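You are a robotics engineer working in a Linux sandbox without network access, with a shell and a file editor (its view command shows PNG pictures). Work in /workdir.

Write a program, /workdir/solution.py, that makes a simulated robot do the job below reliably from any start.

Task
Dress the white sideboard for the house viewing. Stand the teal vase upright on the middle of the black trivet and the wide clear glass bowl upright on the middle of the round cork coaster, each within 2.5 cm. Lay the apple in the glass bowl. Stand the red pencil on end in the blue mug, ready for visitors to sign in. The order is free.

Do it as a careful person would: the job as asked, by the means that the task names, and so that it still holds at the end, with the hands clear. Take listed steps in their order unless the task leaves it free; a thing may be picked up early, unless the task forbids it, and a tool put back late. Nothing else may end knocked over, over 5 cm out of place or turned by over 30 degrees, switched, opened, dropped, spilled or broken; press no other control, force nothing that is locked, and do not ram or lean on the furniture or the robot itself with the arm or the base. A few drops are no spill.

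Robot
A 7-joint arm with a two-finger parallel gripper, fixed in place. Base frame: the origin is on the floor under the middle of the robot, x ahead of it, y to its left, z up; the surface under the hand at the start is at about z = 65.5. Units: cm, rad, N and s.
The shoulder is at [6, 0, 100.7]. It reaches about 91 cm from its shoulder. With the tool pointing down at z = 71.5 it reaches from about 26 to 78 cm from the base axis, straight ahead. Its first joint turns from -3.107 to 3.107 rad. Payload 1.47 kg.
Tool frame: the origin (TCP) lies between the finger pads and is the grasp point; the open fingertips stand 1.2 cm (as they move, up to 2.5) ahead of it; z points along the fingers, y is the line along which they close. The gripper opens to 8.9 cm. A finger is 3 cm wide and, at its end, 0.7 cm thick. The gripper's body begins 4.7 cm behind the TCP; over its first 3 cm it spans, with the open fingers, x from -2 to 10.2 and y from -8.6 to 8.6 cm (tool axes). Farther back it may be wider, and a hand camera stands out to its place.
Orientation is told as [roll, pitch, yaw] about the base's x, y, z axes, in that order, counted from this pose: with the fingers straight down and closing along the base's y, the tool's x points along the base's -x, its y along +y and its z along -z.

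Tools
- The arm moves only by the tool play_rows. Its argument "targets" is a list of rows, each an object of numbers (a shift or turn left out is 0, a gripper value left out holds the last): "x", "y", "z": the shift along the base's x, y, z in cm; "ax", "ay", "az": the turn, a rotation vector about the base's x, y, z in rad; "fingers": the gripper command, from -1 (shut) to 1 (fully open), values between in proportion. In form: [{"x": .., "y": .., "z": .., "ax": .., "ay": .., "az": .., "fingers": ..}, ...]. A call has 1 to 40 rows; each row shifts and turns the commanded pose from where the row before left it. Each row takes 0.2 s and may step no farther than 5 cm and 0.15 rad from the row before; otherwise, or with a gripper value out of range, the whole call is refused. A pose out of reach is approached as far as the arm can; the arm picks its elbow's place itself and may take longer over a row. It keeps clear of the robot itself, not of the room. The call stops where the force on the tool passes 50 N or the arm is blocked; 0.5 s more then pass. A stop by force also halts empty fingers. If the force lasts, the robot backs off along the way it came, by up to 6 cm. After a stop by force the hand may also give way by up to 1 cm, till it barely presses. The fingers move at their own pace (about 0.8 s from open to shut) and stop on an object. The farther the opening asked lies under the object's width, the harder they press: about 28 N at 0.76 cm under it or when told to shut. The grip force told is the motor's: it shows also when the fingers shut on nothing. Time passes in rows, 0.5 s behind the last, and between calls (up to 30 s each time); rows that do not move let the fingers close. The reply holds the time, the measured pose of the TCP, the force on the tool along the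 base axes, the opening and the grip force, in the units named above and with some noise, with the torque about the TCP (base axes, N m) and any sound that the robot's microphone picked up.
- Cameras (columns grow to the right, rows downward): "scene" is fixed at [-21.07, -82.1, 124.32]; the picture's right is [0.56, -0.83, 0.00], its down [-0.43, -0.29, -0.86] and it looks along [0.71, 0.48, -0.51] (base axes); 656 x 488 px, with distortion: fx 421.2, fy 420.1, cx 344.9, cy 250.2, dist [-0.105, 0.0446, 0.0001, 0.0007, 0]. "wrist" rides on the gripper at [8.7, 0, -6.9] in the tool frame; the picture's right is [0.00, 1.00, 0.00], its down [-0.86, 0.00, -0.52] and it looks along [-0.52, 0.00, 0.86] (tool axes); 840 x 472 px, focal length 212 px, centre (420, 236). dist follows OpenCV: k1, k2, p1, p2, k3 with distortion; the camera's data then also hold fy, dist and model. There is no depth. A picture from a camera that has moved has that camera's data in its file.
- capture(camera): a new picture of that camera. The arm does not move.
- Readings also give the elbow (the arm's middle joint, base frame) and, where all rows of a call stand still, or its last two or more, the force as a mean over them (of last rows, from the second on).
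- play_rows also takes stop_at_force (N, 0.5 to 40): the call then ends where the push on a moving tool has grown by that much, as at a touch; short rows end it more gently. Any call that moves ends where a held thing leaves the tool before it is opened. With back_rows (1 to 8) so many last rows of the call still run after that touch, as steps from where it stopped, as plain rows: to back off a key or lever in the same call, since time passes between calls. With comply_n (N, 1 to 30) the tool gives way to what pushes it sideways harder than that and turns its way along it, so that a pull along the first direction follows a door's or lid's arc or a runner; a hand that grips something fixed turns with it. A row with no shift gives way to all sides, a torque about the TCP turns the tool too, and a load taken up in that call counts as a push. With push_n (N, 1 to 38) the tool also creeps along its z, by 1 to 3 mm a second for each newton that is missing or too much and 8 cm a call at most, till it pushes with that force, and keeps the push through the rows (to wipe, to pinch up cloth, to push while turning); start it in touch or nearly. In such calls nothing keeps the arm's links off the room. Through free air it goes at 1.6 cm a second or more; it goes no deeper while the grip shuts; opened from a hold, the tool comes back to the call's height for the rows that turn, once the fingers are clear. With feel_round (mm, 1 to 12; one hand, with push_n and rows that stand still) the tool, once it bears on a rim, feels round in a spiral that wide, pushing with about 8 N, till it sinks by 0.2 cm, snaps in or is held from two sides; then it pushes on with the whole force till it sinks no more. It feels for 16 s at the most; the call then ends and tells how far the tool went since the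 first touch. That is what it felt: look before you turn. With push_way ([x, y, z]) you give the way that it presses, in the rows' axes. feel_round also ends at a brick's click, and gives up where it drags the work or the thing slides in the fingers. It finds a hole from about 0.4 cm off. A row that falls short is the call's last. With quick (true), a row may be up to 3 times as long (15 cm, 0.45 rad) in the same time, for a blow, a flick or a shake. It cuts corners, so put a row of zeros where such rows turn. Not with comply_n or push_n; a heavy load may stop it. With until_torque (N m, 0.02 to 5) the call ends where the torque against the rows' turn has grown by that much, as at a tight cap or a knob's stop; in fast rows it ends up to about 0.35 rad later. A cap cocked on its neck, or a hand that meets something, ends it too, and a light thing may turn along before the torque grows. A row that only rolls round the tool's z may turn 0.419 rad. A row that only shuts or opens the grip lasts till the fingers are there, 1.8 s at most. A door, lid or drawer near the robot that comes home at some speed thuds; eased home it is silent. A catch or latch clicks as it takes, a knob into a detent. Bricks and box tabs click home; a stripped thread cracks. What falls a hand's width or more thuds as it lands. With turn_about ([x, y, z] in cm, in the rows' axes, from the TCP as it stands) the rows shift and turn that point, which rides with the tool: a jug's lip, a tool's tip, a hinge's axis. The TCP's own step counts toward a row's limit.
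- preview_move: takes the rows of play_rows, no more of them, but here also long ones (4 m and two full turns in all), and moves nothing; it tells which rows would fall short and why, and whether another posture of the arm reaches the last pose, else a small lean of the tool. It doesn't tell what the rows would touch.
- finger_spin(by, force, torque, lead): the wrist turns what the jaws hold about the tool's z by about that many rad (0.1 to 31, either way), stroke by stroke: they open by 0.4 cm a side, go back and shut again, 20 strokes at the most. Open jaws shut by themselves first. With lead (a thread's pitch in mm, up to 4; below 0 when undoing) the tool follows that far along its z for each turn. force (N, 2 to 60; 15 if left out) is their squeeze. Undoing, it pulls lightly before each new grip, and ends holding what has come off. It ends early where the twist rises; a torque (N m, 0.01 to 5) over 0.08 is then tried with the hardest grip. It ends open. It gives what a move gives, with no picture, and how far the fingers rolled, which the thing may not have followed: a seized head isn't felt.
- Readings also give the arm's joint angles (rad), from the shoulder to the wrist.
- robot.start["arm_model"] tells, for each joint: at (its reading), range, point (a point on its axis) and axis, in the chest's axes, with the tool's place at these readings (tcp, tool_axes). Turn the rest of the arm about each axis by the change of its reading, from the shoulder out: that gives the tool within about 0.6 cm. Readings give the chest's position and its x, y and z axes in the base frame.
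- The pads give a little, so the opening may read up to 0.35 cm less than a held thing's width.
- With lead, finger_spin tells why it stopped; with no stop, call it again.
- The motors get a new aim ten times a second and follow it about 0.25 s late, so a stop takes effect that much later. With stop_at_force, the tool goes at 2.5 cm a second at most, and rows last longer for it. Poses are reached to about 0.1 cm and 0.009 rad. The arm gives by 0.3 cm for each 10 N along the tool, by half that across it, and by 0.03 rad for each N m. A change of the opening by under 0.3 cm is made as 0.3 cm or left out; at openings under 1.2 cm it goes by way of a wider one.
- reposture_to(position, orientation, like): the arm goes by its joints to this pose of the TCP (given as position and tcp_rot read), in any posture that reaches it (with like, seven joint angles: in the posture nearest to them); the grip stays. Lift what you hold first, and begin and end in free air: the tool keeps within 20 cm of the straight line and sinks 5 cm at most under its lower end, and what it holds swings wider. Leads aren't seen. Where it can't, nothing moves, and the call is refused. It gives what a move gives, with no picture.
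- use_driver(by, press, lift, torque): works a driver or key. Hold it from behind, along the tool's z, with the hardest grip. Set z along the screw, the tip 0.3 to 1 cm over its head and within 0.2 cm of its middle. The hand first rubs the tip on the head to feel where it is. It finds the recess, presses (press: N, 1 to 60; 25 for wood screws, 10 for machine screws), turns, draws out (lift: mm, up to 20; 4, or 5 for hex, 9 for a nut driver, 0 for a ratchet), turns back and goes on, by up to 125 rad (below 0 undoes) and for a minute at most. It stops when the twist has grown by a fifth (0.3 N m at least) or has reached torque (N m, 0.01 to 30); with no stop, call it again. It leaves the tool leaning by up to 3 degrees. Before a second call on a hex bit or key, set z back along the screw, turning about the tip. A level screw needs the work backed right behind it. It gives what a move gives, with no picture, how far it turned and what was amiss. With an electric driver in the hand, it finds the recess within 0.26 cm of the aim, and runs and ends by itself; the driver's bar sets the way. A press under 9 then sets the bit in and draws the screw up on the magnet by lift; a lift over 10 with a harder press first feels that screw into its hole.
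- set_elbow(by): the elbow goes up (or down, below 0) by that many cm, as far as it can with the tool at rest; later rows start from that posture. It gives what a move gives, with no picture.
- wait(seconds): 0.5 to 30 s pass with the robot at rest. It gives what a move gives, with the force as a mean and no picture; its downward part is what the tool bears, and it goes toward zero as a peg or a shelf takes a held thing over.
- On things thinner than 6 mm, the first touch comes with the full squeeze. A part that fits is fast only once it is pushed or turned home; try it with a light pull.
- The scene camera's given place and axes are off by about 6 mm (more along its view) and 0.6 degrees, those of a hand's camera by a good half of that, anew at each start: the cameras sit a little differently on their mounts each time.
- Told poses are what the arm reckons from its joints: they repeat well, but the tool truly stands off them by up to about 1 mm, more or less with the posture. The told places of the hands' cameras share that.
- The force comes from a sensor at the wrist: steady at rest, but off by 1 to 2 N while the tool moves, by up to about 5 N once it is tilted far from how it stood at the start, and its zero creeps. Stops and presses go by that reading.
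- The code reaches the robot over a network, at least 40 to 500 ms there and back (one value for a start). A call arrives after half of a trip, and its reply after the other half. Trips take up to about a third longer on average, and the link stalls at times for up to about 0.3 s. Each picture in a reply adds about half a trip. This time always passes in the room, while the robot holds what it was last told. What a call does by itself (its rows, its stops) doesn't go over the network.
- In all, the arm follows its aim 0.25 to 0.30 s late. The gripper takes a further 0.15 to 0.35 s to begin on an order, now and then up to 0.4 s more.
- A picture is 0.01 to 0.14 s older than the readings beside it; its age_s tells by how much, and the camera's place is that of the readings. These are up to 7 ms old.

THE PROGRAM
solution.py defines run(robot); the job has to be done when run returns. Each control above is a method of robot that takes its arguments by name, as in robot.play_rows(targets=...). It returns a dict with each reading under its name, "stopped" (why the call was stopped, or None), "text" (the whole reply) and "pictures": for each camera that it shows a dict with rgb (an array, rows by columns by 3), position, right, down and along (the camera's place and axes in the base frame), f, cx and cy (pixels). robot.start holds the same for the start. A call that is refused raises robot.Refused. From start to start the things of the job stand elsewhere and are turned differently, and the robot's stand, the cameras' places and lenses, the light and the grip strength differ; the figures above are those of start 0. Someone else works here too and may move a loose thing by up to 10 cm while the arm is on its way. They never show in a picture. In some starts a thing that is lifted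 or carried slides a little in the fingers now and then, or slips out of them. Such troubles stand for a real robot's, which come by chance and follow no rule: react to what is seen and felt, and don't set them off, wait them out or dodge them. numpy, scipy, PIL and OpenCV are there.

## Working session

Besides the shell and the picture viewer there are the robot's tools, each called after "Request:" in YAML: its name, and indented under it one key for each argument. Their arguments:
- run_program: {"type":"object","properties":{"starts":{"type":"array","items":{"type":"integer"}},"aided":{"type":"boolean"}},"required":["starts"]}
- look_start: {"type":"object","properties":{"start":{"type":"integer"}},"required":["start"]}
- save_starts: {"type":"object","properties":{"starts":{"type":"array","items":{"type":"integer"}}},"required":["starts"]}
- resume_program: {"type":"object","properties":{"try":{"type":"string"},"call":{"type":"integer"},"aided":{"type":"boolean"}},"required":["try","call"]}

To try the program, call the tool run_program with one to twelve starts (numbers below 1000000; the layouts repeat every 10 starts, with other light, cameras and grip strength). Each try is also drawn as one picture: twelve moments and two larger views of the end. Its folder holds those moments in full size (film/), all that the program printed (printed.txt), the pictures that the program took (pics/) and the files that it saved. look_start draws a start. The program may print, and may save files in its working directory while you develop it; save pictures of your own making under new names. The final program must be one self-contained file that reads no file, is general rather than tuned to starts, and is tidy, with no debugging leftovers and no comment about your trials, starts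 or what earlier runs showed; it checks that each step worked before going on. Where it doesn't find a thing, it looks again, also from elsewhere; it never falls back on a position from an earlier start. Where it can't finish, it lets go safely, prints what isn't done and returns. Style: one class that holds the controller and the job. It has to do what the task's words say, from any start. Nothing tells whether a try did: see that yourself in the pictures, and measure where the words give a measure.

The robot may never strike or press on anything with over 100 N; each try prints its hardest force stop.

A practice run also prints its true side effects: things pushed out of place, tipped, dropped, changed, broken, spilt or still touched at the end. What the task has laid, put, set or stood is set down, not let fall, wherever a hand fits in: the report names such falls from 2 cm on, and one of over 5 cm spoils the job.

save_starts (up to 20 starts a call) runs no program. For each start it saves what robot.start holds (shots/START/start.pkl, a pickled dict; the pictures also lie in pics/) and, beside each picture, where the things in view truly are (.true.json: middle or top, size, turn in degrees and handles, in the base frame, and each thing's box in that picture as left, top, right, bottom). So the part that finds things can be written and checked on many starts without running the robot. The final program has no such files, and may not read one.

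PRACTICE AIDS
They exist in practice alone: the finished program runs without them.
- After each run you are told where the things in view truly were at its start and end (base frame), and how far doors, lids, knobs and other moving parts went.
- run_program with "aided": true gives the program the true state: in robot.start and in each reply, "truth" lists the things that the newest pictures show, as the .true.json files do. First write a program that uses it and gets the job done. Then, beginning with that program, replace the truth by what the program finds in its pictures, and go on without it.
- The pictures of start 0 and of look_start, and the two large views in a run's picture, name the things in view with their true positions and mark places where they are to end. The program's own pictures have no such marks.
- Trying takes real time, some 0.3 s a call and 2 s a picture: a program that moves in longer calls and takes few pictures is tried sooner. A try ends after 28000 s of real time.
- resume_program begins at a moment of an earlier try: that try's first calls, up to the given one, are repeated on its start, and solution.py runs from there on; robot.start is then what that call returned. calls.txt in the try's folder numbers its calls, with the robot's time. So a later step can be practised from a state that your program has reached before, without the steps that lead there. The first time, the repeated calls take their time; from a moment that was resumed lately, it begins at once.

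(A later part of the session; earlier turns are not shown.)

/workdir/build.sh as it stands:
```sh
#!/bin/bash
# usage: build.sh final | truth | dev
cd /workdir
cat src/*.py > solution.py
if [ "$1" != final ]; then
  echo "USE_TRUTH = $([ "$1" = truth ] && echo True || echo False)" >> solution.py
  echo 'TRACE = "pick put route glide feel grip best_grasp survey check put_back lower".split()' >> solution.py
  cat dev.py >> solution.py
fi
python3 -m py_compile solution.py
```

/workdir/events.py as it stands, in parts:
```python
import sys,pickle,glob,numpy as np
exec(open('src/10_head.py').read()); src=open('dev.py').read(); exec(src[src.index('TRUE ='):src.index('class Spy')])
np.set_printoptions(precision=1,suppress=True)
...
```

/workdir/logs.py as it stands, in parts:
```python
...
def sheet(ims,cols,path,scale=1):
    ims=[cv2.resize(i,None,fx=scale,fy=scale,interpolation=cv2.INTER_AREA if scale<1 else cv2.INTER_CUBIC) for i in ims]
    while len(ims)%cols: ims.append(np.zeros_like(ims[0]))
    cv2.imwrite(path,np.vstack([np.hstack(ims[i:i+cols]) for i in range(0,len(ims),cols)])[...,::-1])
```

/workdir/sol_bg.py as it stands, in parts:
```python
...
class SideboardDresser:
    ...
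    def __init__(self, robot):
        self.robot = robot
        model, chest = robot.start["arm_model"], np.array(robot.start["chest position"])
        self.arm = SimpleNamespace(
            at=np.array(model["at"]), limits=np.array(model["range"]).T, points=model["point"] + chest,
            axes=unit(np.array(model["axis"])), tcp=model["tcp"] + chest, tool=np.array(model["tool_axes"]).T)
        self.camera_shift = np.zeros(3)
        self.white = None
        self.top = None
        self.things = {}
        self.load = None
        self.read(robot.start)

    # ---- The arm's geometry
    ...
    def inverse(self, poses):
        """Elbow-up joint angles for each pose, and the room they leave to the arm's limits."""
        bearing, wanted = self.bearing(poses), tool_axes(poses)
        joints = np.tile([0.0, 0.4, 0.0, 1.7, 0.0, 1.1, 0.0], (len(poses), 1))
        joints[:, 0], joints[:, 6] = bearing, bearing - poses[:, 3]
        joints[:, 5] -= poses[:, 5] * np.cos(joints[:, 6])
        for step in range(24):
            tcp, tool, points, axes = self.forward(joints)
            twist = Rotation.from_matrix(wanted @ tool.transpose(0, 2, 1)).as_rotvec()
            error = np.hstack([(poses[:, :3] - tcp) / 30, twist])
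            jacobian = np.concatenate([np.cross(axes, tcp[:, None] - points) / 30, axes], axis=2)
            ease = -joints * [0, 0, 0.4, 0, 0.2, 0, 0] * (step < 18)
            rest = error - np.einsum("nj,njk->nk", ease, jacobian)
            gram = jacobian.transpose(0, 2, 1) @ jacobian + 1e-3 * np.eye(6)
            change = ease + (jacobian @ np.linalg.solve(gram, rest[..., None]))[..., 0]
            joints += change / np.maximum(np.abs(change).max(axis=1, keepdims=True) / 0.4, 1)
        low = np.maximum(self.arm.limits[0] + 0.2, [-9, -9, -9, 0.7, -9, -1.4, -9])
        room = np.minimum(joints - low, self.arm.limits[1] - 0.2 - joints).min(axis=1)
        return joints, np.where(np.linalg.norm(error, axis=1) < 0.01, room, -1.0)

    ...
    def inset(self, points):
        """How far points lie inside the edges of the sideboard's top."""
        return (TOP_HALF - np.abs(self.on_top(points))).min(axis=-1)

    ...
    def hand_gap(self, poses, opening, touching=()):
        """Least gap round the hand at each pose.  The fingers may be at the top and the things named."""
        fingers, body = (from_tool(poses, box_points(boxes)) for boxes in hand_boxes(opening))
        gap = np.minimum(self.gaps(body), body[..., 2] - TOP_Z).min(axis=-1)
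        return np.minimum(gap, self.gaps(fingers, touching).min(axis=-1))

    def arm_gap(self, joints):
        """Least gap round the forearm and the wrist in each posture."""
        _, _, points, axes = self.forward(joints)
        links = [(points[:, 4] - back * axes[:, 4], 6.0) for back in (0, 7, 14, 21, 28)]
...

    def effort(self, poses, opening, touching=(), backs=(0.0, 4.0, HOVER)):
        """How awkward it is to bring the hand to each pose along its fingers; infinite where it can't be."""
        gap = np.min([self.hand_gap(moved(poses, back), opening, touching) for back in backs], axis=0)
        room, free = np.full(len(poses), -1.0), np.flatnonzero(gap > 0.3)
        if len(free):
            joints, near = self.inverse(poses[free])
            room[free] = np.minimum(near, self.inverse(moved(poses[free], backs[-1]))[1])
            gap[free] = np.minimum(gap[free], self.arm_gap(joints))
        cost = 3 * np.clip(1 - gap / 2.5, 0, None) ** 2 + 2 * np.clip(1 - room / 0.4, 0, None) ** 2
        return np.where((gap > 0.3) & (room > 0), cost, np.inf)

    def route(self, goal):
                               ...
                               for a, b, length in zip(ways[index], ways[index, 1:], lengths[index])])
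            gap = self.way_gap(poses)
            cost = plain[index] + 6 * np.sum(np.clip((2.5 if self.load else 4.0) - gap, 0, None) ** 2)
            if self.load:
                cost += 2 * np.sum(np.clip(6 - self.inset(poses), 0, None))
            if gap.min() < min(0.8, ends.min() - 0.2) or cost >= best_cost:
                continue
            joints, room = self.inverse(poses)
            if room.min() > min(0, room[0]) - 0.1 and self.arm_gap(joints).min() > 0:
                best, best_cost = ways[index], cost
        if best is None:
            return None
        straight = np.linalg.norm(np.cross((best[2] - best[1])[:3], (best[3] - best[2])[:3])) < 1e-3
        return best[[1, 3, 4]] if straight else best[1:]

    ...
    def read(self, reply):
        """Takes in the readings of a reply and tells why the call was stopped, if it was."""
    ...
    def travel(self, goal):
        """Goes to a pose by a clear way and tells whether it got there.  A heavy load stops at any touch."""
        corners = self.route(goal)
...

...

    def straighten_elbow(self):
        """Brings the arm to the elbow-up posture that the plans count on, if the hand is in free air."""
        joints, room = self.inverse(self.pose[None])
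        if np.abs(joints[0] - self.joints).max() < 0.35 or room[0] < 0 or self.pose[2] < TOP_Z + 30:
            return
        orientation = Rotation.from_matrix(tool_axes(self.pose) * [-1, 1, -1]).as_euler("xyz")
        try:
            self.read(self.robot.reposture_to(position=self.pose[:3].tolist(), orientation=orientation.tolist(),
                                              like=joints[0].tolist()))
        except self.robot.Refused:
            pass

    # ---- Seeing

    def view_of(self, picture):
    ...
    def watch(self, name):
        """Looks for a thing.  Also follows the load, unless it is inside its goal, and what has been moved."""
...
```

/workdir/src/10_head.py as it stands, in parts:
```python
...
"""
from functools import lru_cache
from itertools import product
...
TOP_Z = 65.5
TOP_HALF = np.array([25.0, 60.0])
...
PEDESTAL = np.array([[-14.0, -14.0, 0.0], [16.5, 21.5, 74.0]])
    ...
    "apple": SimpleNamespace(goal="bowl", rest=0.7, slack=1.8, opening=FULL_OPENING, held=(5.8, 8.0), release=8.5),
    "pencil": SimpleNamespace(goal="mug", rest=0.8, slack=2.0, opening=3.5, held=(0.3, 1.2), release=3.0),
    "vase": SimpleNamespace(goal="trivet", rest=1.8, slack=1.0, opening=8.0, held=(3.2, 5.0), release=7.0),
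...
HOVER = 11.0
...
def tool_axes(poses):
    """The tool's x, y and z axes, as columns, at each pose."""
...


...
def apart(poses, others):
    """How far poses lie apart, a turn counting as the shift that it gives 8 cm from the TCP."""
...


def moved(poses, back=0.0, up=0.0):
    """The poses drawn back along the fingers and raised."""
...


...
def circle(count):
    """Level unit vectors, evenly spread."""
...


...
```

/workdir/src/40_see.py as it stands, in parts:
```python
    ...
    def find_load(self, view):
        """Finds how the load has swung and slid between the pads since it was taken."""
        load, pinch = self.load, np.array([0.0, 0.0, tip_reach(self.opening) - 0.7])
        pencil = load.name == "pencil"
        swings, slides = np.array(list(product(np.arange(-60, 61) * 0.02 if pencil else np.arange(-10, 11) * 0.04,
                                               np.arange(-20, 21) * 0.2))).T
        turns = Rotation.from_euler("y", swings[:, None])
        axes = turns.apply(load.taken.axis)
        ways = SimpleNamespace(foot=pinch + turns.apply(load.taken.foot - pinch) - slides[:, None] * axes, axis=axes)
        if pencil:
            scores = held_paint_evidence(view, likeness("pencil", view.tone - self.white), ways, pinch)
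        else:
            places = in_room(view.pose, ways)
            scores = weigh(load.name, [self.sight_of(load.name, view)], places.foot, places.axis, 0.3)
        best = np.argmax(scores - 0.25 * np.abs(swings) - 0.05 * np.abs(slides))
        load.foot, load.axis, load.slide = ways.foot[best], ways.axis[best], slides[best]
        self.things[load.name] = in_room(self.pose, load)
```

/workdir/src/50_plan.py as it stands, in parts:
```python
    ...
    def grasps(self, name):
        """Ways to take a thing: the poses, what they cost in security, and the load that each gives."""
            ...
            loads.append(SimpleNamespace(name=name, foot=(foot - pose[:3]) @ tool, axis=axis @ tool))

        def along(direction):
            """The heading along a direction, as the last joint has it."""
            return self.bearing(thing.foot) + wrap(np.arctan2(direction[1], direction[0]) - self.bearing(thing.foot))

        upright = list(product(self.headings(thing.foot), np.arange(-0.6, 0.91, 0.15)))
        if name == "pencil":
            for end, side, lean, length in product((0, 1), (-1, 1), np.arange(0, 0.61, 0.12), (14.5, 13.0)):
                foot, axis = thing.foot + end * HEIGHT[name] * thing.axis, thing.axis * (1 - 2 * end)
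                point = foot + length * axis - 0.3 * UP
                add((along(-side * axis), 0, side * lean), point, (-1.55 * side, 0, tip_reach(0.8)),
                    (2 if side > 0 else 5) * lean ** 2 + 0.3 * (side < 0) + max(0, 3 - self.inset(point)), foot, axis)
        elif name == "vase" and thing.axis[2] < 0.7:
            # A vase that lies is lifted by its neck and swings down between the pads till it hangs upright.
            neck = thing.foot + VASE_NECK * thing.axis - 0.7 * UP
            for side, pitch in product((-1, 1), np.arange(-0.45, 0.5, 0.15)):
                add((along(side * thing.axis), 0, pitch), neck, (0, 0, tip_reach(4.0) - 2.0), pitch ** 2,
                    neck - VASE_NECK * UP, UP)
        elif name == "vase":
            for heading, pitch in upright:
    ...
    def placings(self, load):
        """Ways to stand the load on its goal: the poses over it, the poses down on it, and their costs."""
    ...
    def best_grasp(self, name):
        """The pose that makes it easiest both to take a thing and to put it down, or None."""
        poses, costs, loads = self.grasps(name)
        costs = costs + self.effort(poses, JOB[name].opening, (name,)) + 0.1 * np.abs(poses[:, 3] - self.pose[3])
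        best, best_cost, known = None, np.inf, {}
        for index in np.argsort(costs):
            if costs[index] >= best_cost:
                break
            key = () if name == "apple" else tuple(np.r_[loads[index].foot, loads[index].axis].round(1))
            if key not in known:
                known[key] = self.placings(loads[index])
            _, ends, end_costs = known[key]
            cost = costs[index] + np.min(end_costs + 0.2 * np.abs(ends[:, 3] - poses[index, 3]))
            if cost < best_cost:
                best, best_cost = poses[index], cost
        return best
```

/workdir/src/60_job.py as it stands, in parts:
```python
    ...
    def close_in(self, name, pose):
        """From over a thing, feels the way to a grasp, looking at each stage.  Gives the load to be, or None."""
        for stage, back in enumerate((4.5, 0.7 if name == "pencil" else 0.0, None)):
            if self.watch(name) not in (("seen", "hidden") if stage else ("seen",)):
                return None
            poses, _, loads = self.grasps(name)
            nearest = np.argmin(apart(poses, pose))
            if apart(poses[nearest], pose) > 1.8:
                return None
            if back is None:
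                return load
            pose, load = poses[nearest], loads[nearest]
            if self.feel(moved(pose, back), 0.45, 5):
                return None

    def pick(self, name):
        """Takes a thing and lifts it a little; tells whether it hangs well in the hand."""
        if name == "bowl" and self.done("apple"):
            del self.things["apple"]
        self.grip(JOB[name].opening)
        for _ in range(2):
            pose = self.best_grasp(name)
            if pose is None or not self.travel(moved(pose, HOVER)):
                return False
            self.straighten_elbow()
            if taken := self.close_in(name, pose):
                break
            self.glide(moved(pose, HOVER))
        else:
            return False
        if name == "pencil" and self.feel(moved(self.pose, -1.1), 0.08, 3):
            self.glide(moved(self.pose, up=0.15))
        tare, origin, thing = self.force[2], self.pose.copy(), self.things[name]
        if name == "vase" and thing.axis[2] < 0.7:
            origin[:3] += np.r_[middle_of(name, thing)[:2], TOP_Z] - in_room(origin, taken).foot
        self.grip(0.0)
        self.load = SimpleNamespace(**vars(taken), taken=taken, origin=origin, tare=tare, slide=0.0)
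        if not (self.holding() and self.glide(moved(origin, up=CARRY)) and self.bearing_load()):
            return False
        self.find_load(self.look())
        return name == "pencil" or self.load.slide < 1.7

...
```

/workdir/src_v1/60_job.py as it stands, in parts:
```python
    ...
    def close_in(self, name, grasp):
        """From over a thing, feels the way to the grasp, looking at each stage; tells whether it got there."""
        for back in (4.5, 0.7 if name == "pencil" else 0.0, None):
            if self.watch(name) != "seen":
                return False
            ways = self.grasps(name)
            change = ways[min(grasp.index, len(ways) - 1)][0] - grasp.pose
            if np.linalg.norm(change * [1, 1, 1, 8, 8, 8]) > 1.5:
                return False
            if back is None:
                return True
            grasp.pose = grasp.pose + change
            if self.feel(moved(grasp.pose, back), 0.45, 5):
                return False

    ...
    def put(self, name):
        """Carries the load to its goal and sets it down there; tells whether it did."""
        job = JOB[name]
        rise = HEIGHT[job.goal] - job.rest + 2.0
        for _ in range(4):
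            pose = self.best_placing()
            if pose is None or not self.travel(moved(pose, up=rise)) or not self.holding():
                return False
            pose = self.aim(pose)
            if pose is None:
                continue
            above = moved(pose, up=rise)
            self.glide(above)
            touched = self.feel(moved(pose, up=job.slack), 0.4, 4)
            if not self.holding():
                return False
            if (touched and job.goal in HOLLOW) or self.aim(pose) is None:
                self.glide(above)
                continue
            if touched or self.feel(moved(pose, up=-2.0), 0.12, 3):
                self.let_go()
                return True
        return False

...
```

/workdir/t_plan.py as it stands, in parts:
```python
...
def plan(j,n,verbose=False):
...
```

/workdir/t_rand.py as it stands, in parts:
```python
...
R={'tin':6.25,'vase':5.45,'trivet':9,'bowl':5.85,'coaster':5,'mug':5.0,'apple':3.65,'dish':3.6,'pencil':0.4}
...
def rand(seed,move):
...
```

```bash
cd /workdir && sed -i 's/best = np.argmax(scores - 0.25 \* np.abs(swings) - 0.05 \* np.abs(slides))/best = np.argmax(scores - (0.25 if pencil else 0.8) * np.abs(swings) - 0.05 * np.abs(slides))/' src/40_see.py && ./build.sh dev; sleep 200; cat rand0.txt rand1.txt | grep -v '{}'; wc -l rand?.txt; cat > t5.py <<'E'
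from t_rand import *
ims=[]
for s,m in eval(sys.argv[1]):
    j=rand(s,m)
    for n in ('bowl','apple'): plan(j,n)
    im=np.full((400,520,3),255,np.uint8); px=lambda p:(int(260-p[1]*3.2),int(360-p[0]*3.2))
    c=[j.top.middle+np.array(q)*TOP_HALF@j.top.axes for q in ((1,1),(1,-1),(-1,-1),(-1,1))]
    cv2.polylines(im,[np.array([px(q) for q in c])],True,(0,0,0)); cv2.rectangle(im,px(PEDESTAL[0]),px(PEDESTAL[1]),(0,0,0))
    for n,t in j.things.items():
        if n=='pencil': cv2.line(im,px(t.foot),px(t.foot+17.2*t.axis),(0,0,255),2)
        else: cv2.circle(im,px(t.foot),int(R[n]*3.2),(150,80,0)); cv2.putText(im,n[:3],px(t.foot+[-1,3,0]),0,0.35,(0,0,0))
    P,c,loads=j.grasps('pencil'); e=j.effort(P,3.5,('pencil',)); print(s,'pickable',np.isfinite(e).sum(),'placeable',sum(np.isfinite(j.placings(l)[2]).any() for l in loads[:24]))
    ims.append(im)
sheet(ims,3,'viz/a.png')
E
python3 t5.py "[(int(l.split()[0]),int(l.split()[0])>=100) for f in ('rand0.txt','rand1.txt') for l in open(f) if '{}' not in l]"
```

```text
40 {'pencil': 'nograsp'}
95 {'pencil': 'nograsp'}
178 {'pencil': 'nograsp'}
179 {'pencil': 'nograsp'}
 100 rand0.txt
 100 rand1.txt
 200 total
40 pickable 0 placeable 24
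95 pickable 0 placeable 24
178 pickable 0 placeable 20
179 pickable 0 placeable 24
```

View /workdir/viz/a.png

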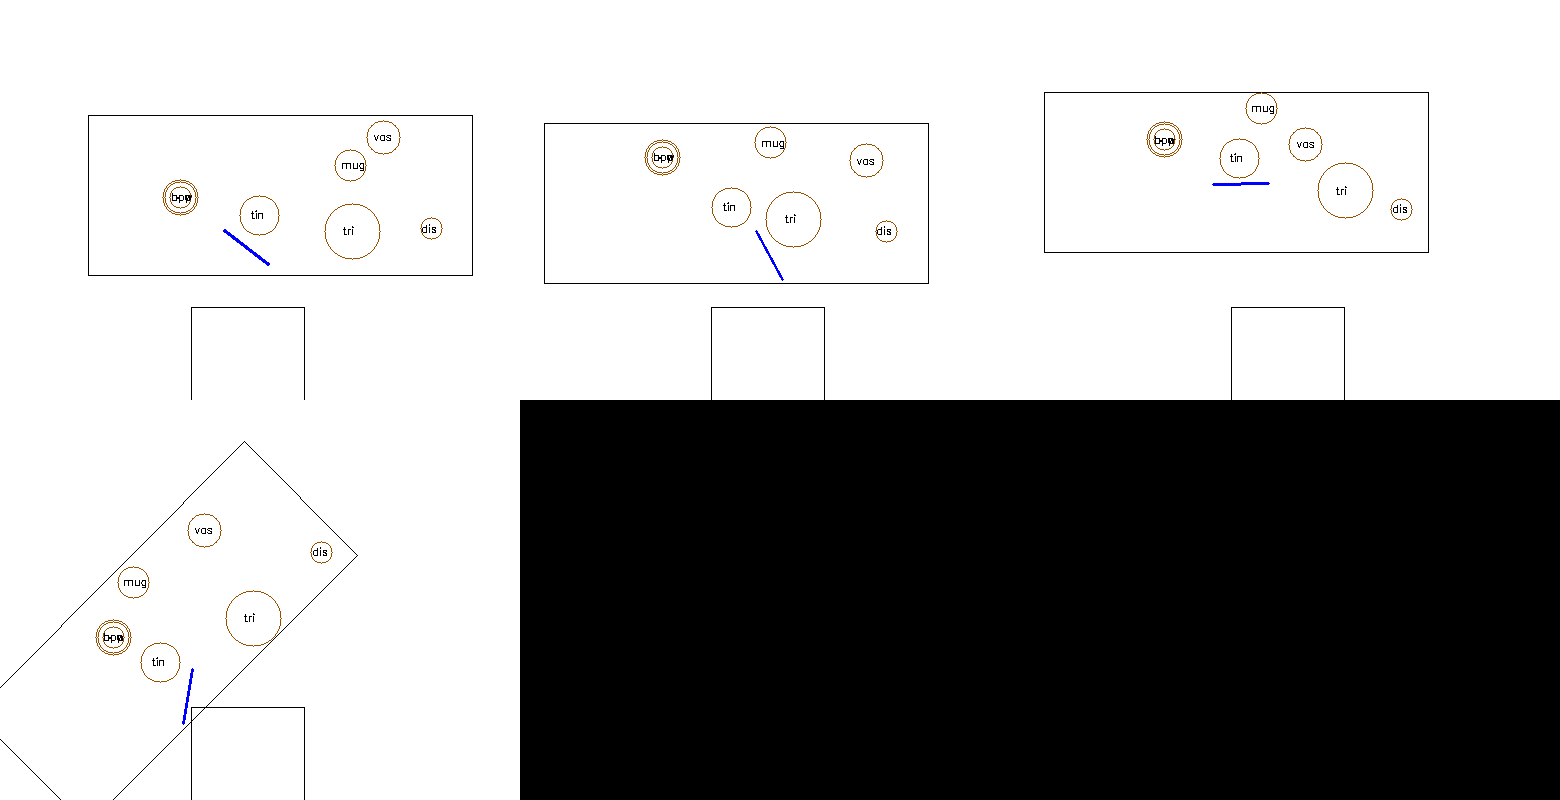

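```bash
cd /workdir && cat > t6.py <<'E'
from t_rand import *
for s,m in ((40,0),(95,0),(178,1)):
    j=rand(s,m)
    for n in ('bowl','apple'): plan(j,n)
    P,c,loads=j.grasps('pencil'); print(s)
    gap=np.array([j.hand_gap(moved(P,b),3.5,('pencil',)) for b in (0,4,11)]).T
    q,room=j.inverse(P); r2=j.inverse(moved(P,11))[1]; ag=j.arm_gap(q)
    m=np.minimum(np.minimum(gap.min(1),ag)/10,np.minimum(room,r2))
    for k in np.argsort(-m)[:5]:
        print(' ',P[k],'gap',gap[k].round(1),'room %.2f %.2f arm %.1f'%(room[k],r2[k],ag[k]),q[k][[1,3,5,6]])
E
python3 t6.py
```

```text
40
  [32.5   0.84 68.13  0.91  0.    0.  ] gap [0.7 1.6 4.1] room 0.04 -0.00 arm 3.7 [ 0.28  2.92 -0.06 -0.88]
  [32.5   0.84 68.13 -2.23  0.   -0.  ] gap [0.7 1.6 4.1] room 0.04 -0.00 arm 3.7 [ 0.28  2.92 -0.06  2.26]
  [33.42  2.02 68.13  0.91  0.    0.  ] gap [-0.1  0.5  3.2] room 0.07 0.03 arm 3.1 [ 0.29  2.89 -0.04 -0.84]
  [33.42  2.02 68.13 -2.23  0.   -0.  ] gap [-0.1  0.5  3.2] room 0.07 0.03 arm 3.1 [ 0.29  2.89 -0.04  2.3 ]
  [38.88  9.05 68.56 -2.23  0.    0.6 ] gap [-0.4  1.8  5.2] room -0.03 -0.00 arm 4.2 [0.58 2.2  0.92 2.88]
95
  [35.03  4.7  68.13 -2.63  0.    0.  ] gap [0.2 2.5 9.2] room 0.06 0.06 arm 6.9 [0.31 2.83 0.   2.79]
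  [36.34  5.43 68.13 -2.63  0.    0.  ] gap [0.1 2.5 7.7] room 0.04 0.04 arm 5.6 [0.33 2.78 0.03 2.81]
  [35.31  4.86 68.29 -2.63  0.    0.12] gap [0.2 2.5 7.6] room -0.04 -0.03 arm 5.1 [0.31 2.73 0.21 2.9 ]
  [36.62  5.59 68.29 -2.63  0.    0.12] gap [0.1 1.9 6.1] room -0.05 -0.04 arm 3.8 [0.33 2.69 0.24 2.91]
  [30.05  1.93 68.13  0.51  0.    0.  ] gap [2.7 4.  9.1] room -0.03 -0.08 arm 8.6 [ 0.26  2.99 -0.11 -0.43]
178
  [55.19 12.38 68.56  1.59  0.    0.6 ] gap [0.2 1.8 3.8] room 0.61 0.61 arm 5.3 [ 0.74  2.04  0.53 -2.24]
  [55.19 12.38 68.56 -1.56  0.   -0.6 ] gap [0.2 1.8 3.8] room 0.92 0.89 arm 5.3 [0.74 2.04 0.53 0.9 ]
  [55.18 12.74 68.56 -1.56  0.   -0.48] gap [-0.   1.3  4.8] room 0.89 0.85 arm 5.3 [0.7  2.07 0.45 1.07]
  [55.18 12.74 68.56  1.59  0.    0.48] gap [-0.   1.3  4.8] room 0.78 0.76 arm 5.3 [ 0.7   2.07  0.45 -2.07]
  [55.   24.47 68.56  1.59  0.   -0.6 ] gap [-0.3  1.3  5.4] room 0.77 0.55 arm 6.1 [ 0.97  1.47  1.11 -0.7 ]
```

```bash
cd /workdir && cat > solution.py <<'E'
def run(robot):
    show = lambda r: print(r["time_s"], r["position"], r["tcp_rot"], r["joint angles"], r["elbow"], r["stopped"], r["ft_force"])
    show(robot.start)
    for by in (20, 20, 5):
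        try:
            r = robot.set_elbow(by=by); show(r); print(r["text"][:150])
        except robot.Refused as e: print("refused", e)
E
```

```text
(no output)
```

Request:
resume_program:
  try: "009_start21"
  call: 141

```text
start 21: the program ran to its end; ended at 325 s after 3 calls; force stops 0; side effects: none; picture: runs/014_start21/film.png
truly, at the start (base frame, cm): teal vase middle [58.5, -42.6, 76.0], turned -167.0 degrees; trivet top [36.5, -21.7, 67.3], turned -30.0 degrees; glass candle bowl middle [41.6, 47.1, 69.5], turned 73.0 degrees; coaster top [66.5, 39.1, 66.1], turned 170.0 degrees; apple middle [45.8, 25.8, 68.8], turned -90.0 degrees; pencil middle [31.1, 21.7, 65.9], turned 47.0 degrees; mug middle [64.4, -25.7, 70.2], turned 175.0 degrees; lid middle [49.0, 9.4, 77.9], turned 180.0 degrees; candle tin middle [49.0, 9.4, 71.9], turned 180.0 degrees
truly, at the end (base frame, cm): teal vase middle [46.4, -30.4, 76.0], turned -157.0 degrees; trivet top [36.0, -21.1, 67.3], turned -29.0 degrees; glass candle bowl middle [66.7, 39.4, 70.1], turned 87.0 degrees; coaster top [66.5, 39.1, 66.1], turned 170.0 degrees; apple middle [67.0, 39.4, 70.0], turned -89.0 degrees; pencil middle [67.5, -24.4, 73.3], turned 49.0 degrees; mug middle [64.4, -25.7, 70.2], turned 175.0 degrees; small dish middle [37.5, -39.1, 67.0], turned 180.0 degrees; trivet middle [36.0, -21.1, 66.4], turned -29.0 degrees; lid middle [49.0, 9.4, 77.9], turned 180.0 degrees
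truly, parts that move: white sideboard upper dining drawer slides from 0 (shut) to 320 (open) mm: 0 at the start, 0 to 0 on the way, 0 at the end; sliding sideboard door slides from 0 (shut) to 390 (open) mm: 0 at the start, 0 to 0 on the way, 0 at the end
321.3 [46.45, -30.36, 90.05] [-0.001, 0.002, -2.218] [0.55, 0.745, -1.443, 1.95, 0.803, 1.213, -2.119] [26.11, 6.19, 121.8] None [0.1, -0.4, 0.0]
323.0 [46.42, -30.36, 90.06] [-0.001, 0.0, -2.218] [0.019, 0.244, -0.707, 2.002, 0.194, 0.962, -1.707] [17.0, -3.2, 128.21] None [0.2, -0.4, 0.0]
time_s: 323.0
position: [46.42, -30.36, 90.06]
tcp_rot: [-0.001, 0.0, -2.218]
ft_force: [0.2, -0.4, 0.0]
wrist_torque: [0.05, 0.02, 0.0]
gripper_width
324.0 [46.42, -30.34, 90.03] [-0.001, 0.002, -2.218] [0.021, 0.246, -0.709, 2.004, 0.195, 0.962, -1.709] [17.1, -3.18, 128.21] None [0.3, -0.4, 0.0]
time_s: 324.0
position: [46.42, -30.34, 90.03]
tcp_rot: [-0.001, 0.002, -2.218]
ft_force: [0.3, -0.4, 0.0]
wrist_torque: [0.05, 0.04, 0.0]
gripper_wid
324.9 [46.43, -30.34, 90.03] [-0.001, 0.002, -2.218] [0.021, 0.246, -0.709, 2.004, 0.195, 0.962, -1.709] [17.1, -3.18, 128.21] None [0.3, -0.4, 0.0]
time_s: 324.9
position: [46.43, -30.34, 90.03]
tcp_rot: [-0.001, 0.002, -2.218]
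ft_force: [0.3, -0.4, 0.0]
wrist_torque: [0.04, 0.05, -0.01]
gripper_w
```

```bash
cd /workdir && python3 - <<'E'
def sub(path, old, new):
    s=open(path).read(); assert s.count(old)==1,(path,old,s.count(old)); open(path,'w').write(s.replace(old,new))
C='src/30_class.py'
sub(C,'''        low = np.maximum(self.arm.limits[0] + 0.2, [-9, -9, -9, 0.7, -9, -1.4, -9])
        room = np.minimum(joints - low, self.arm.limits[1] - 0.2 - joints).min(axis=1)''','''        low = np.maximum(self.arm.limits[0] + 0.1, [-9, -9, -9, 0.7, -9, -1.4, -9])
        room = np.minimum(joints - low, self.arm.limits[1] - 0.1 - joints).min(axis=1)''')
sub(C,'2 * np.clip(1 - room / 0.4, 0, None) ** 2','2.5 * np.clip(1 - room / 0.5, 0, None) ** 2')
sub(C,'if room.min() > min(0, room[0]) - 0.1 and','if room.min() > min(0, room[0]) - 0.05 and')
s=open(C).read()
s=s[:s.index('    def straighten_elbow')]+'''    def straighten_elbow(self):
        """Brings the arm to the elbow-up posture that the plans count on.  The hand leaves its place only if high."""
        joints, room = self.inverse(self.pose[None])
        if np.abs(joints[0] - self.joints).max() < 0.35:
            return
        with suppress(self.robot.Refused):
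            if room[0] > 0 and self.pose[2] > TOP_Z + 30:
                orientation = Rotation.from_matrix(tool_axes(self.pose) * [-1, 1, -1]).as_euler("xyz")
                self.read(self.robot.reposture_to(position=self.pose[:3].tolist(), orientation=orientation.tolist(),
                                                  like=joints[0].tolist()))
            else:
                self.read(self.robot.set_elbow(by=20))

'''
open(C,'w').write(s)
sub(C,'''        self.load = None
''','''        self.load = None
        self.tried = []
''')
H='src/10_head.py'
sub(H,'from functools','from contextlib import suppress\nfrom functools')
sub(H,'opening=3.5, held=(0.3, 1.2)','opening=2.8, held=(0.3, 1.2)')
P='src/50_plan.py'
sub(P,'np.arange(0, 0.61, 0.12), (14.5, 13.0)):','np.arange(0, 0.61, 0.12), (15.4, 14.4, 13)):')
sub(P,'''(2 if side > 0 else 5) * lean ** 2 + 0.3 * (side < 0) + max(0, 3 - self.inset(point)), foot, axis)''','''2 * lean ** 2 + (side < 0) * (0.3 + 3 * lean ** 2) + 0.8 * (length > 15)
                    + max(0, 3 - self.inset(point)), foot, axis)''')
sub(P,'''        best, best_cost, known = None, np.inf, {}
''','''        costs += 0.7 * sum(apart(poses, pose) < 2.5 for pose in self.tried)
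        best, best_cost, known = None, np.inf, {}
''')
sub(P,'''"""The pose that makes it easiest both to take a thing and to put it down, or None."""''','''"""The pose that makes it easiest both to take a thing and to put it down, or None.  New ones go first."""''')
J='src/60_job.py'
sub(J,'''        for stage, back in enumerate((4.5, 0.7 if name == "pencil" else 0.0, None)):
            if self.watch(name) not in (("seen", "hidden") if stage else ("seen",)):''','''        for back in (4.5, 0.7 if name == "pencil" else 0.0, None):
            if self.watch(name) == "gone":''')
sub(J,'''            if pose is None or not self.travel(moved(pose, HOVER)):
''','''            if pose is None:
                return False
            self.tried.append(pose)
            if not self.travel(moved(pose, HOVER)):
''')
E
./build.sh dev; cp solution.py sol_bg.py; python3 t_plan.py; python3 t5.py "[(40,0),(95,0),(178,1)]"
SOL=sol_bg.py OMP_NUM_THREADS=1 nohup python3 t_rand.py 200 400 1 > rand1.txt 2>&1 &
```

```text
--- 0
  pencil [0.86 0.   0.36] eff 0.0 -> [ 1.33  0.   -0.86] eff 0.0 lift 22 9.1s
--- 1
  pencil [ 0.82  0.   -0.24] eff 0.0 -> [0.38 0.   0.98] eff 0.1 lift 22 6.6s
--- 2
  pencil [ 0.63  0.   -0.24] eff 0.0 -> [ 0.6  -0.    0.98] eff 0.1 lift 22 7.7s
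--- 3
  pencil [1.15 0.   0.  ] eff 2.2 -> [ 2.67  0.   -1.32] eff 1.3 lift 21 4.5s
--- 4
  pencil [2.29 0.   0.48] eff 0.3 -> [ 2.7  -0.   -0.84] eff 0.8 lift 21 8.2s
--- 5
  pencil [0.77 0.   0.36] eff 0.0 -> [-0.8  -0.   -0.86] eff 0.0 lift 22 8.3s
--- 6
  pencil [-1.75  0.    0.36] eff 0.7 -> [-1.82 -0.   -0.86] eff 0.0 lift 22 7.5s
--- 7
  pencil [1.57 0.   0.24] eff 0.2 -> [ 1.96  0.   -0.98] eff 0.1 lift 22 7.8s
--- 8
  pencil [0.84 0.   0.12] eff 1.0 -> [-1.05  0.   -1.2 ] eff 1.2 lift 21 4.4s
--- 9
  pencil [ 0.66  0.   -0.24] eff 0.0 -> [0.75 0.   0.98] eff 0.1 lift 22 6.0s
40 pickable 9 placeable 24
95 pickable 2 placeable 24
178 pickable 6 placeable 19
```

Request:
run_program:
  starts: [21,23,25,26,28,29]
  aided: true

```text
start 21: the program ran to its end; ended at 286 s after 130 calls; force stops 0; side effects: none; picture: runs/015_start21/film.png
truly, at the start (base frame, cm): teal vase middle [58.5, -42.6, 76.0], turned -167.0 degrees; trivet top [36.5, -21.7, 67.3], turned -30.0 degrees; glass candle bowl middle [41.6, 47.1, 69.5], turned 73.0 degrees; coaster top [66.5, 39.1, 66.1], turned 170.0 degrees; apple middle [45.8, 25.8, 68.8], turned -90.0 degrees; pencil middle [31.1, 21.7, 65.9], turned 47.0 degrees; mug middle [64.4, -25.7, 70.2], turned 175.0 degrees; lid middle [49.0, 9.4, 77.9], turned 180.0 degrees; candle tin middle [49.0, 9.4, 71.9], turned 180.0 degrees
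truly, at the end (base frame, cm): teal vase middle [36.4, -21.7, 77.8], turned -170.0 degrees; trivet top [36.5, -21.7, 67.3], turned -30.0 degrees; glass candle bowl middle [66.7, 39.6, 70.1], turned 88.0 degrees; coaster top [66.5, 39.1, 66.1], turned 170.0 degrees; apple middle [66.8, 39.7, 69.9], turned -69.0 degrees; pencil middle [67.9, -24.8, 73.4], turned 23.0 degrees; mug middle [64.4, -25.7, 70.2], turned 175.0 degrees; lid middle [49.0, 9.4, 77.9], turned 180.0 degrees; candle tin middle [49.0, 9.4, 71.9], turned 180.0 degrees; coaster middle [66.5, 39.1, 65.8], turned 170.0 degrees
truly, parts that move: white sideboard upper dining drawer slides from 0 (shut) to 320 (open) mm: 0 at the start, 0 to 0 on the way, 0 at the end; sliding sideboard door slides from 0 (shut) to 390 (open) mm: 0 at the start, 0 to 0 on the way, 0 at the end
...................................................................................................................................................................................................................................................................................................................................................................................................................................................................................................................................................................................................................................................................................................................................................................................................................................................................................................................................................................................................................................................................................................................................................................................................................................................................................................................................................................................................................................................................................................................................................................................................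................................................................................................................................................................................................................................................................................................................................................................................................................................................................................................................................................................................................................................................................................................................................................................................................................................................................................................................................................................................................

start 23: the program ran to its end; ended at 532 s after 211 calls; force stops 0; side effects: none; picture: runs/015_start23/film.png
truly, at the start (base frame, cm): teal vase middle [74.5, 16.5, 76.0], turned -103.0 degrees; trivet top [42.5, 12.1, 67.3], turned -75.0 degrees; glass candle bowl middle [13.4, 75.1, 69.5], turned 146.0 degrees; coaster top [44.0, 60.3, 66.1], turned 28.0 degrees; apple middle [13.1, 54.7, 68.8], turned 168.0 degrees; pencil middle [24.0, 25.6, 65.9], turned -114.0 degrees; mug middle [61.3, 38.1, 70.2], turned 159.0 degrees; lid middle [36.2, 40.2, 77.9], turned -135.0 degrees; candle tin middle [36.2, 40.2, 71.9], turned -135.0 degrees
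truly, at the end (base frame, cm): teal vase middle [42.5, 12.6, 77.8], turned -79.0 degrees; trivet top [42.5, 12.1, 67.3], turned -75.0 degrees; glass candle bowl middle [43.9, 60.4, 70.1], turned 152.0 degrees; coaster top [44.0, 60.3, 66.1], turned 28.0 degrees; apple middle [44.3, 60.6, 70.0], turned 174.0 degrees; pencil middle [63.1, 39.4, 73.4], turned 93.0 degrees; mug middle [61.3, 38.1, 70.2], turned 159.0 degrees; lid middle [36.2, 40.2, 77.9], turned -135.0 degrees; candle tin middle [36.2, 40.2, 71.9], turned -135.0 degrees; coaster middle [44.0, 60.3, 65.8], turned 28.0 degrees
truly, parts that move: sliding sideboard door slides from 0 (shut) to 390 (open) mm: 0 at the start, 0 to 0 on the way, 0 at the end
.................................................................................................................................................................................................................................................................................................................................................................................................................................................................................................................................................................................................................................................................................................................................................................................................................................................................................................................................................................................................................................................................................................................................................................................................................................................................................................................................................................................................................................................................................................................................................................................................................................................................................................................................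..................................................................................................................................................................................................................................................................................................................................................................................................................................................................................................................................................................................................................................................................................................................................................................................................................................................................

start 25: the program ran to its end; ended at 395 s after 173 calls; force stops 0; side effects: none; picture: runs/015_start25/film.png
truly, at the start (base frame, cm): teal vase middle [73.3, 27.3, 76.0], turned -133.0 degrees; trivet top [44.9, 16.8, 67.3], turned -7.0 degrees; glass candle bowl middle [9.4, 81.1, 69.5], turned 65.0 degrees; coaster top [14.0, 62.5, 66.1], turned -75.0 degrees; apple middle [5.3, 49.1, 68.8], turned -163.0 degrees; pencil middle [14.5, 47.7, 65.9], turned -136.0 degrees; mug middle [40.0, 56.8, 70.2], turned 67.0 degrees; lid middle [30.5, 45.8, 77.9], turned -135.0 degrees
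truly, at the end (base frame, cm): teal vase middle [44.9, 16.8, 77.8], turned -127.0 degrees; trivet top [44.9, 16.8, 67.3], turned -7.0 degrees; glass candle bowl middle [16.4, 84.9, 69.5], turned 64.0 degrees; coaster top [14.0, 62.5, 66.1], turned -75.0 degrees; apple middle [5.3, 49.1, 68.8], turned -163.0 degrees; pencil middle [37.9, 56.4, 73.3], turned -45.0 degrees; mug middle [40.0, 56.8, 70.2], turned 67.0 degrees; trivet middle [44.9, 16.8, 66.4], turned -7.0 degrees; small dish middle [56.7, 3.4, 67.0], turned -135.0 degrees; lid middle [30.5, 45.8, 77.9], turned -135.0 degrees
truly, parts that move: white sideboard upper dining drawer slides from 0 (shut) to 320 (open) mm: 0 at the start, 0 to 0 on the way, 0 at the end; sliding sideboard door slides from 0 (shut) to 390 (open) mm: 0 at the start, 0 to 0 on the way, 0 at the end
.......................................................................................................................................................................................................................................................................................................................................................................................................................................................................................................................................................................................................................................................................................................................................................................................................................................................................................................................................................................................................................................................................................................................................................................................................................................................................................................................................................................................................................................................................................................................................................................................................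............................................................................................................................................................................................................................................................................................................................................................................................................................................................................................................................................................................................................................................................................................................................................................................................................................................................................................................................................................................................

start 26: the program ran to its end; ended at 340 s after 154 calls; force stops 0; side effects: none; picture: runs/015_start26/film.png
truly, at the start (base frame, cm): teal vase middle [72.7, -19.6, 76.0], turned 42.0 degrees; trivet top [48.3, -16.3, 67.3], turned -5.0 degrees; glass candle bowl middle [46.5, 58.6, 69.5], turned -178.0 degrees; coaster top [54.0, 35.5, 66.1], turned -9.0 degrees; apple middle [40.5, 25.1, 68.8], turned 35.0 degrees; pencil middle [33.6, -4.6, 65.9], turned -100.0 degrees; mug middle [68.5, 0.7, 70.2], turned 2.0 degrees; coaster middle [54.0, 35.5, 65.8], turned -9.0 degrees; lid middle [60.6, 16.0, 77.9], turned 180.0 degrees; candle tin middle [60.6, 16.0, 71.9], turned 180.0 degrees
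truly, at the end (base frame, cm): teal vase middle [48.1, -16.2, 77.8], turned 36.0 degrees; trivet top [48.3, -16.3, 67.3], turned -5.0 degrees; glass candle bowl middle [54.5, 35.9, 70.1], turned -173.0 degrees; coaster top [54.0, 35.5, 66.1], turned -9.0 degrees; apple middle [54.6, 35.8, 69.7], turned 34.0 degrees; pencil middle [66.6, -1.2, 73.3], turned -97.0 degrees; mug middle [68.5, 0.7, 70.2], turned 2.0 degrees; coaster middle [54.0, 35.5, 65.8], turned -9.0 degrees
............................................................................................................................................................................................................................................................................................................................................................................................................................................................................................................................................................................................................................................................................................................................................................................................................................................................................................................................................................................................................................................................................................................................................................................................................................................................................................................................................................................................................................................................................................................................................................................................................................................................................................................................................................................................................................................................................................................................................................................................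.......................................................................................................................................................................................................................................................................................................................................................................................................................................................................................................................................................................................................

start 28: the program ran to its end; ended at 296 s after 121 calls; force stops 0; side effects: none; picture: runs/015_start28/film.png
truly, at the start (base frame, cm): teal vase middle [69.9, 32.0, 76.0], turned -170.0 degrees; trivet top [48.8, 18.7, 67.3], turned -114.0 degrees; glass candle bowl middle [11.3, 72.7, 69.5], turned -7.0 degrees; coaster top [30.5, 57.3, 66.1], turned -145.0 degrees; apple middle [18.7, 42.2, 68.8], turned 2.0 degrees; pencil middle [34.0, 23.3, 65.9], turned -132.0 degrees; mug middle [50.5, 46.8, 70.2], turned 111.0 degrees; lid middle [36.8, 38.2, 77.9], turned -135.0 degrees; candle tin middle [36.8, 38.2, 71.9], turned -135.0 degrees; coaster middle [30.5, 57.3, 65.8], turned -145.0 degrees
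truly, at the end (base frame, cm): teal vase middle [48.5, 18.6, 77.8], turned -174.0 degrees; glass candle bowl middle [30.7, 57.4, 70.1], turned -10.0 degrees; coaster top [30.5, 57.3, 66.1], turned -145.0 degrees; apple middle [30.7, 57.4, 69.8], turned -4.0 degrees; pencil middle [50.3, 46.8, 73.4], turned 119.0 degrees; mug middle [50.5, 46.8, 70.2], turned 111.0 degrees; coaster middle [30.5, 57.3, 65.8], turned -145.0 degrees
..........................................................................................................................................................................................................................................................................................................................................................................................................................................................................................................................................................................................................................................................................................................................................................................................................................................................................................................................................................................................................................................................................................................................................................................................................................................................................................................................................................................................................................................................................................................................................................................................................................................................................................................................................................................................................................................................................................................................................................................................................................................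.........................................................................................................................................................................................................................................................................................................................................................................................................................................................................................................................................................

start 29: the program ran to its end; ended at 376 s after 184 calls; force stops 0; side effects: none; picture: runs/015_start29/film.png
truly, at the start (base frame, cm): teal vase middle [56.7, -46.3, 76.0], turned -3.0 degrees; trivet top [33.5, -31.3, 67.3], turned 70.0 degrees; glass candle bowl middle [65.7, 42.3, 69.5], turned 42.0 degrees; coaster top [64.0, 11.1, 66.1], turned -178.0 degrees; apple middle [39.3, 22.9, 68.8], turned 125.0 degrees; pencil middle [29.9, 10.7, 65.9], turned 38.0 degrees; mug middle [64.8, -16.6, 70.2], turned 120.0 degrees; lid middle [49.0, -1.1, 77.9], turned 180.0 degrees; candle tin middle [49.0, -1.1, 71.9], turned 180.0 degrees; trivet middle [33.5, -31.3, 66.4], turned 70.0 degrees
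truly, at the end (base frame, cm): teal vase middle [33.6, -31.3, 77.8], turned -14.0 degrees; trivet top [33.5, -31.3, 67.3], turned 70.0 degrees; glass candle bowl middle [64.7, 11.8, 70.1], turned 50.0 degrees; coaster top [64.0, 11.1, 66.1], turned -178.0 degrees; apple middle [64.7, 11.8, 69.8], turned 131.0 degrees; pencil middle [67.1, -16.8, 73.3], turned 45.0 degrees; mug middle [64.8, -16.6, 70.2], turned 120.0 degrees; lid middle [49.0, -1.1, 77.9], turned 180.0 degrees; coaster middle [64.0, 11.1, 65.8], turned -178.0 degrees; candle tin middle [49.0, -1.1, 71.9], turned 180.0 degrees
...................................................................................................................................................................................................................................................................................................................................................................................................................................................................................................................................................................................................................................................................................................................................................................................................................................................................................................................................................................................................................................................................................................................................................................................................................................................................................................................................................................................................................................................................................................................................................................................................................................................................................................................................................................................................................................................................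................................................................................................................................................................................................................................................................................................................................................................................................................................................................................................................................................................................................................................................................................................................................
```

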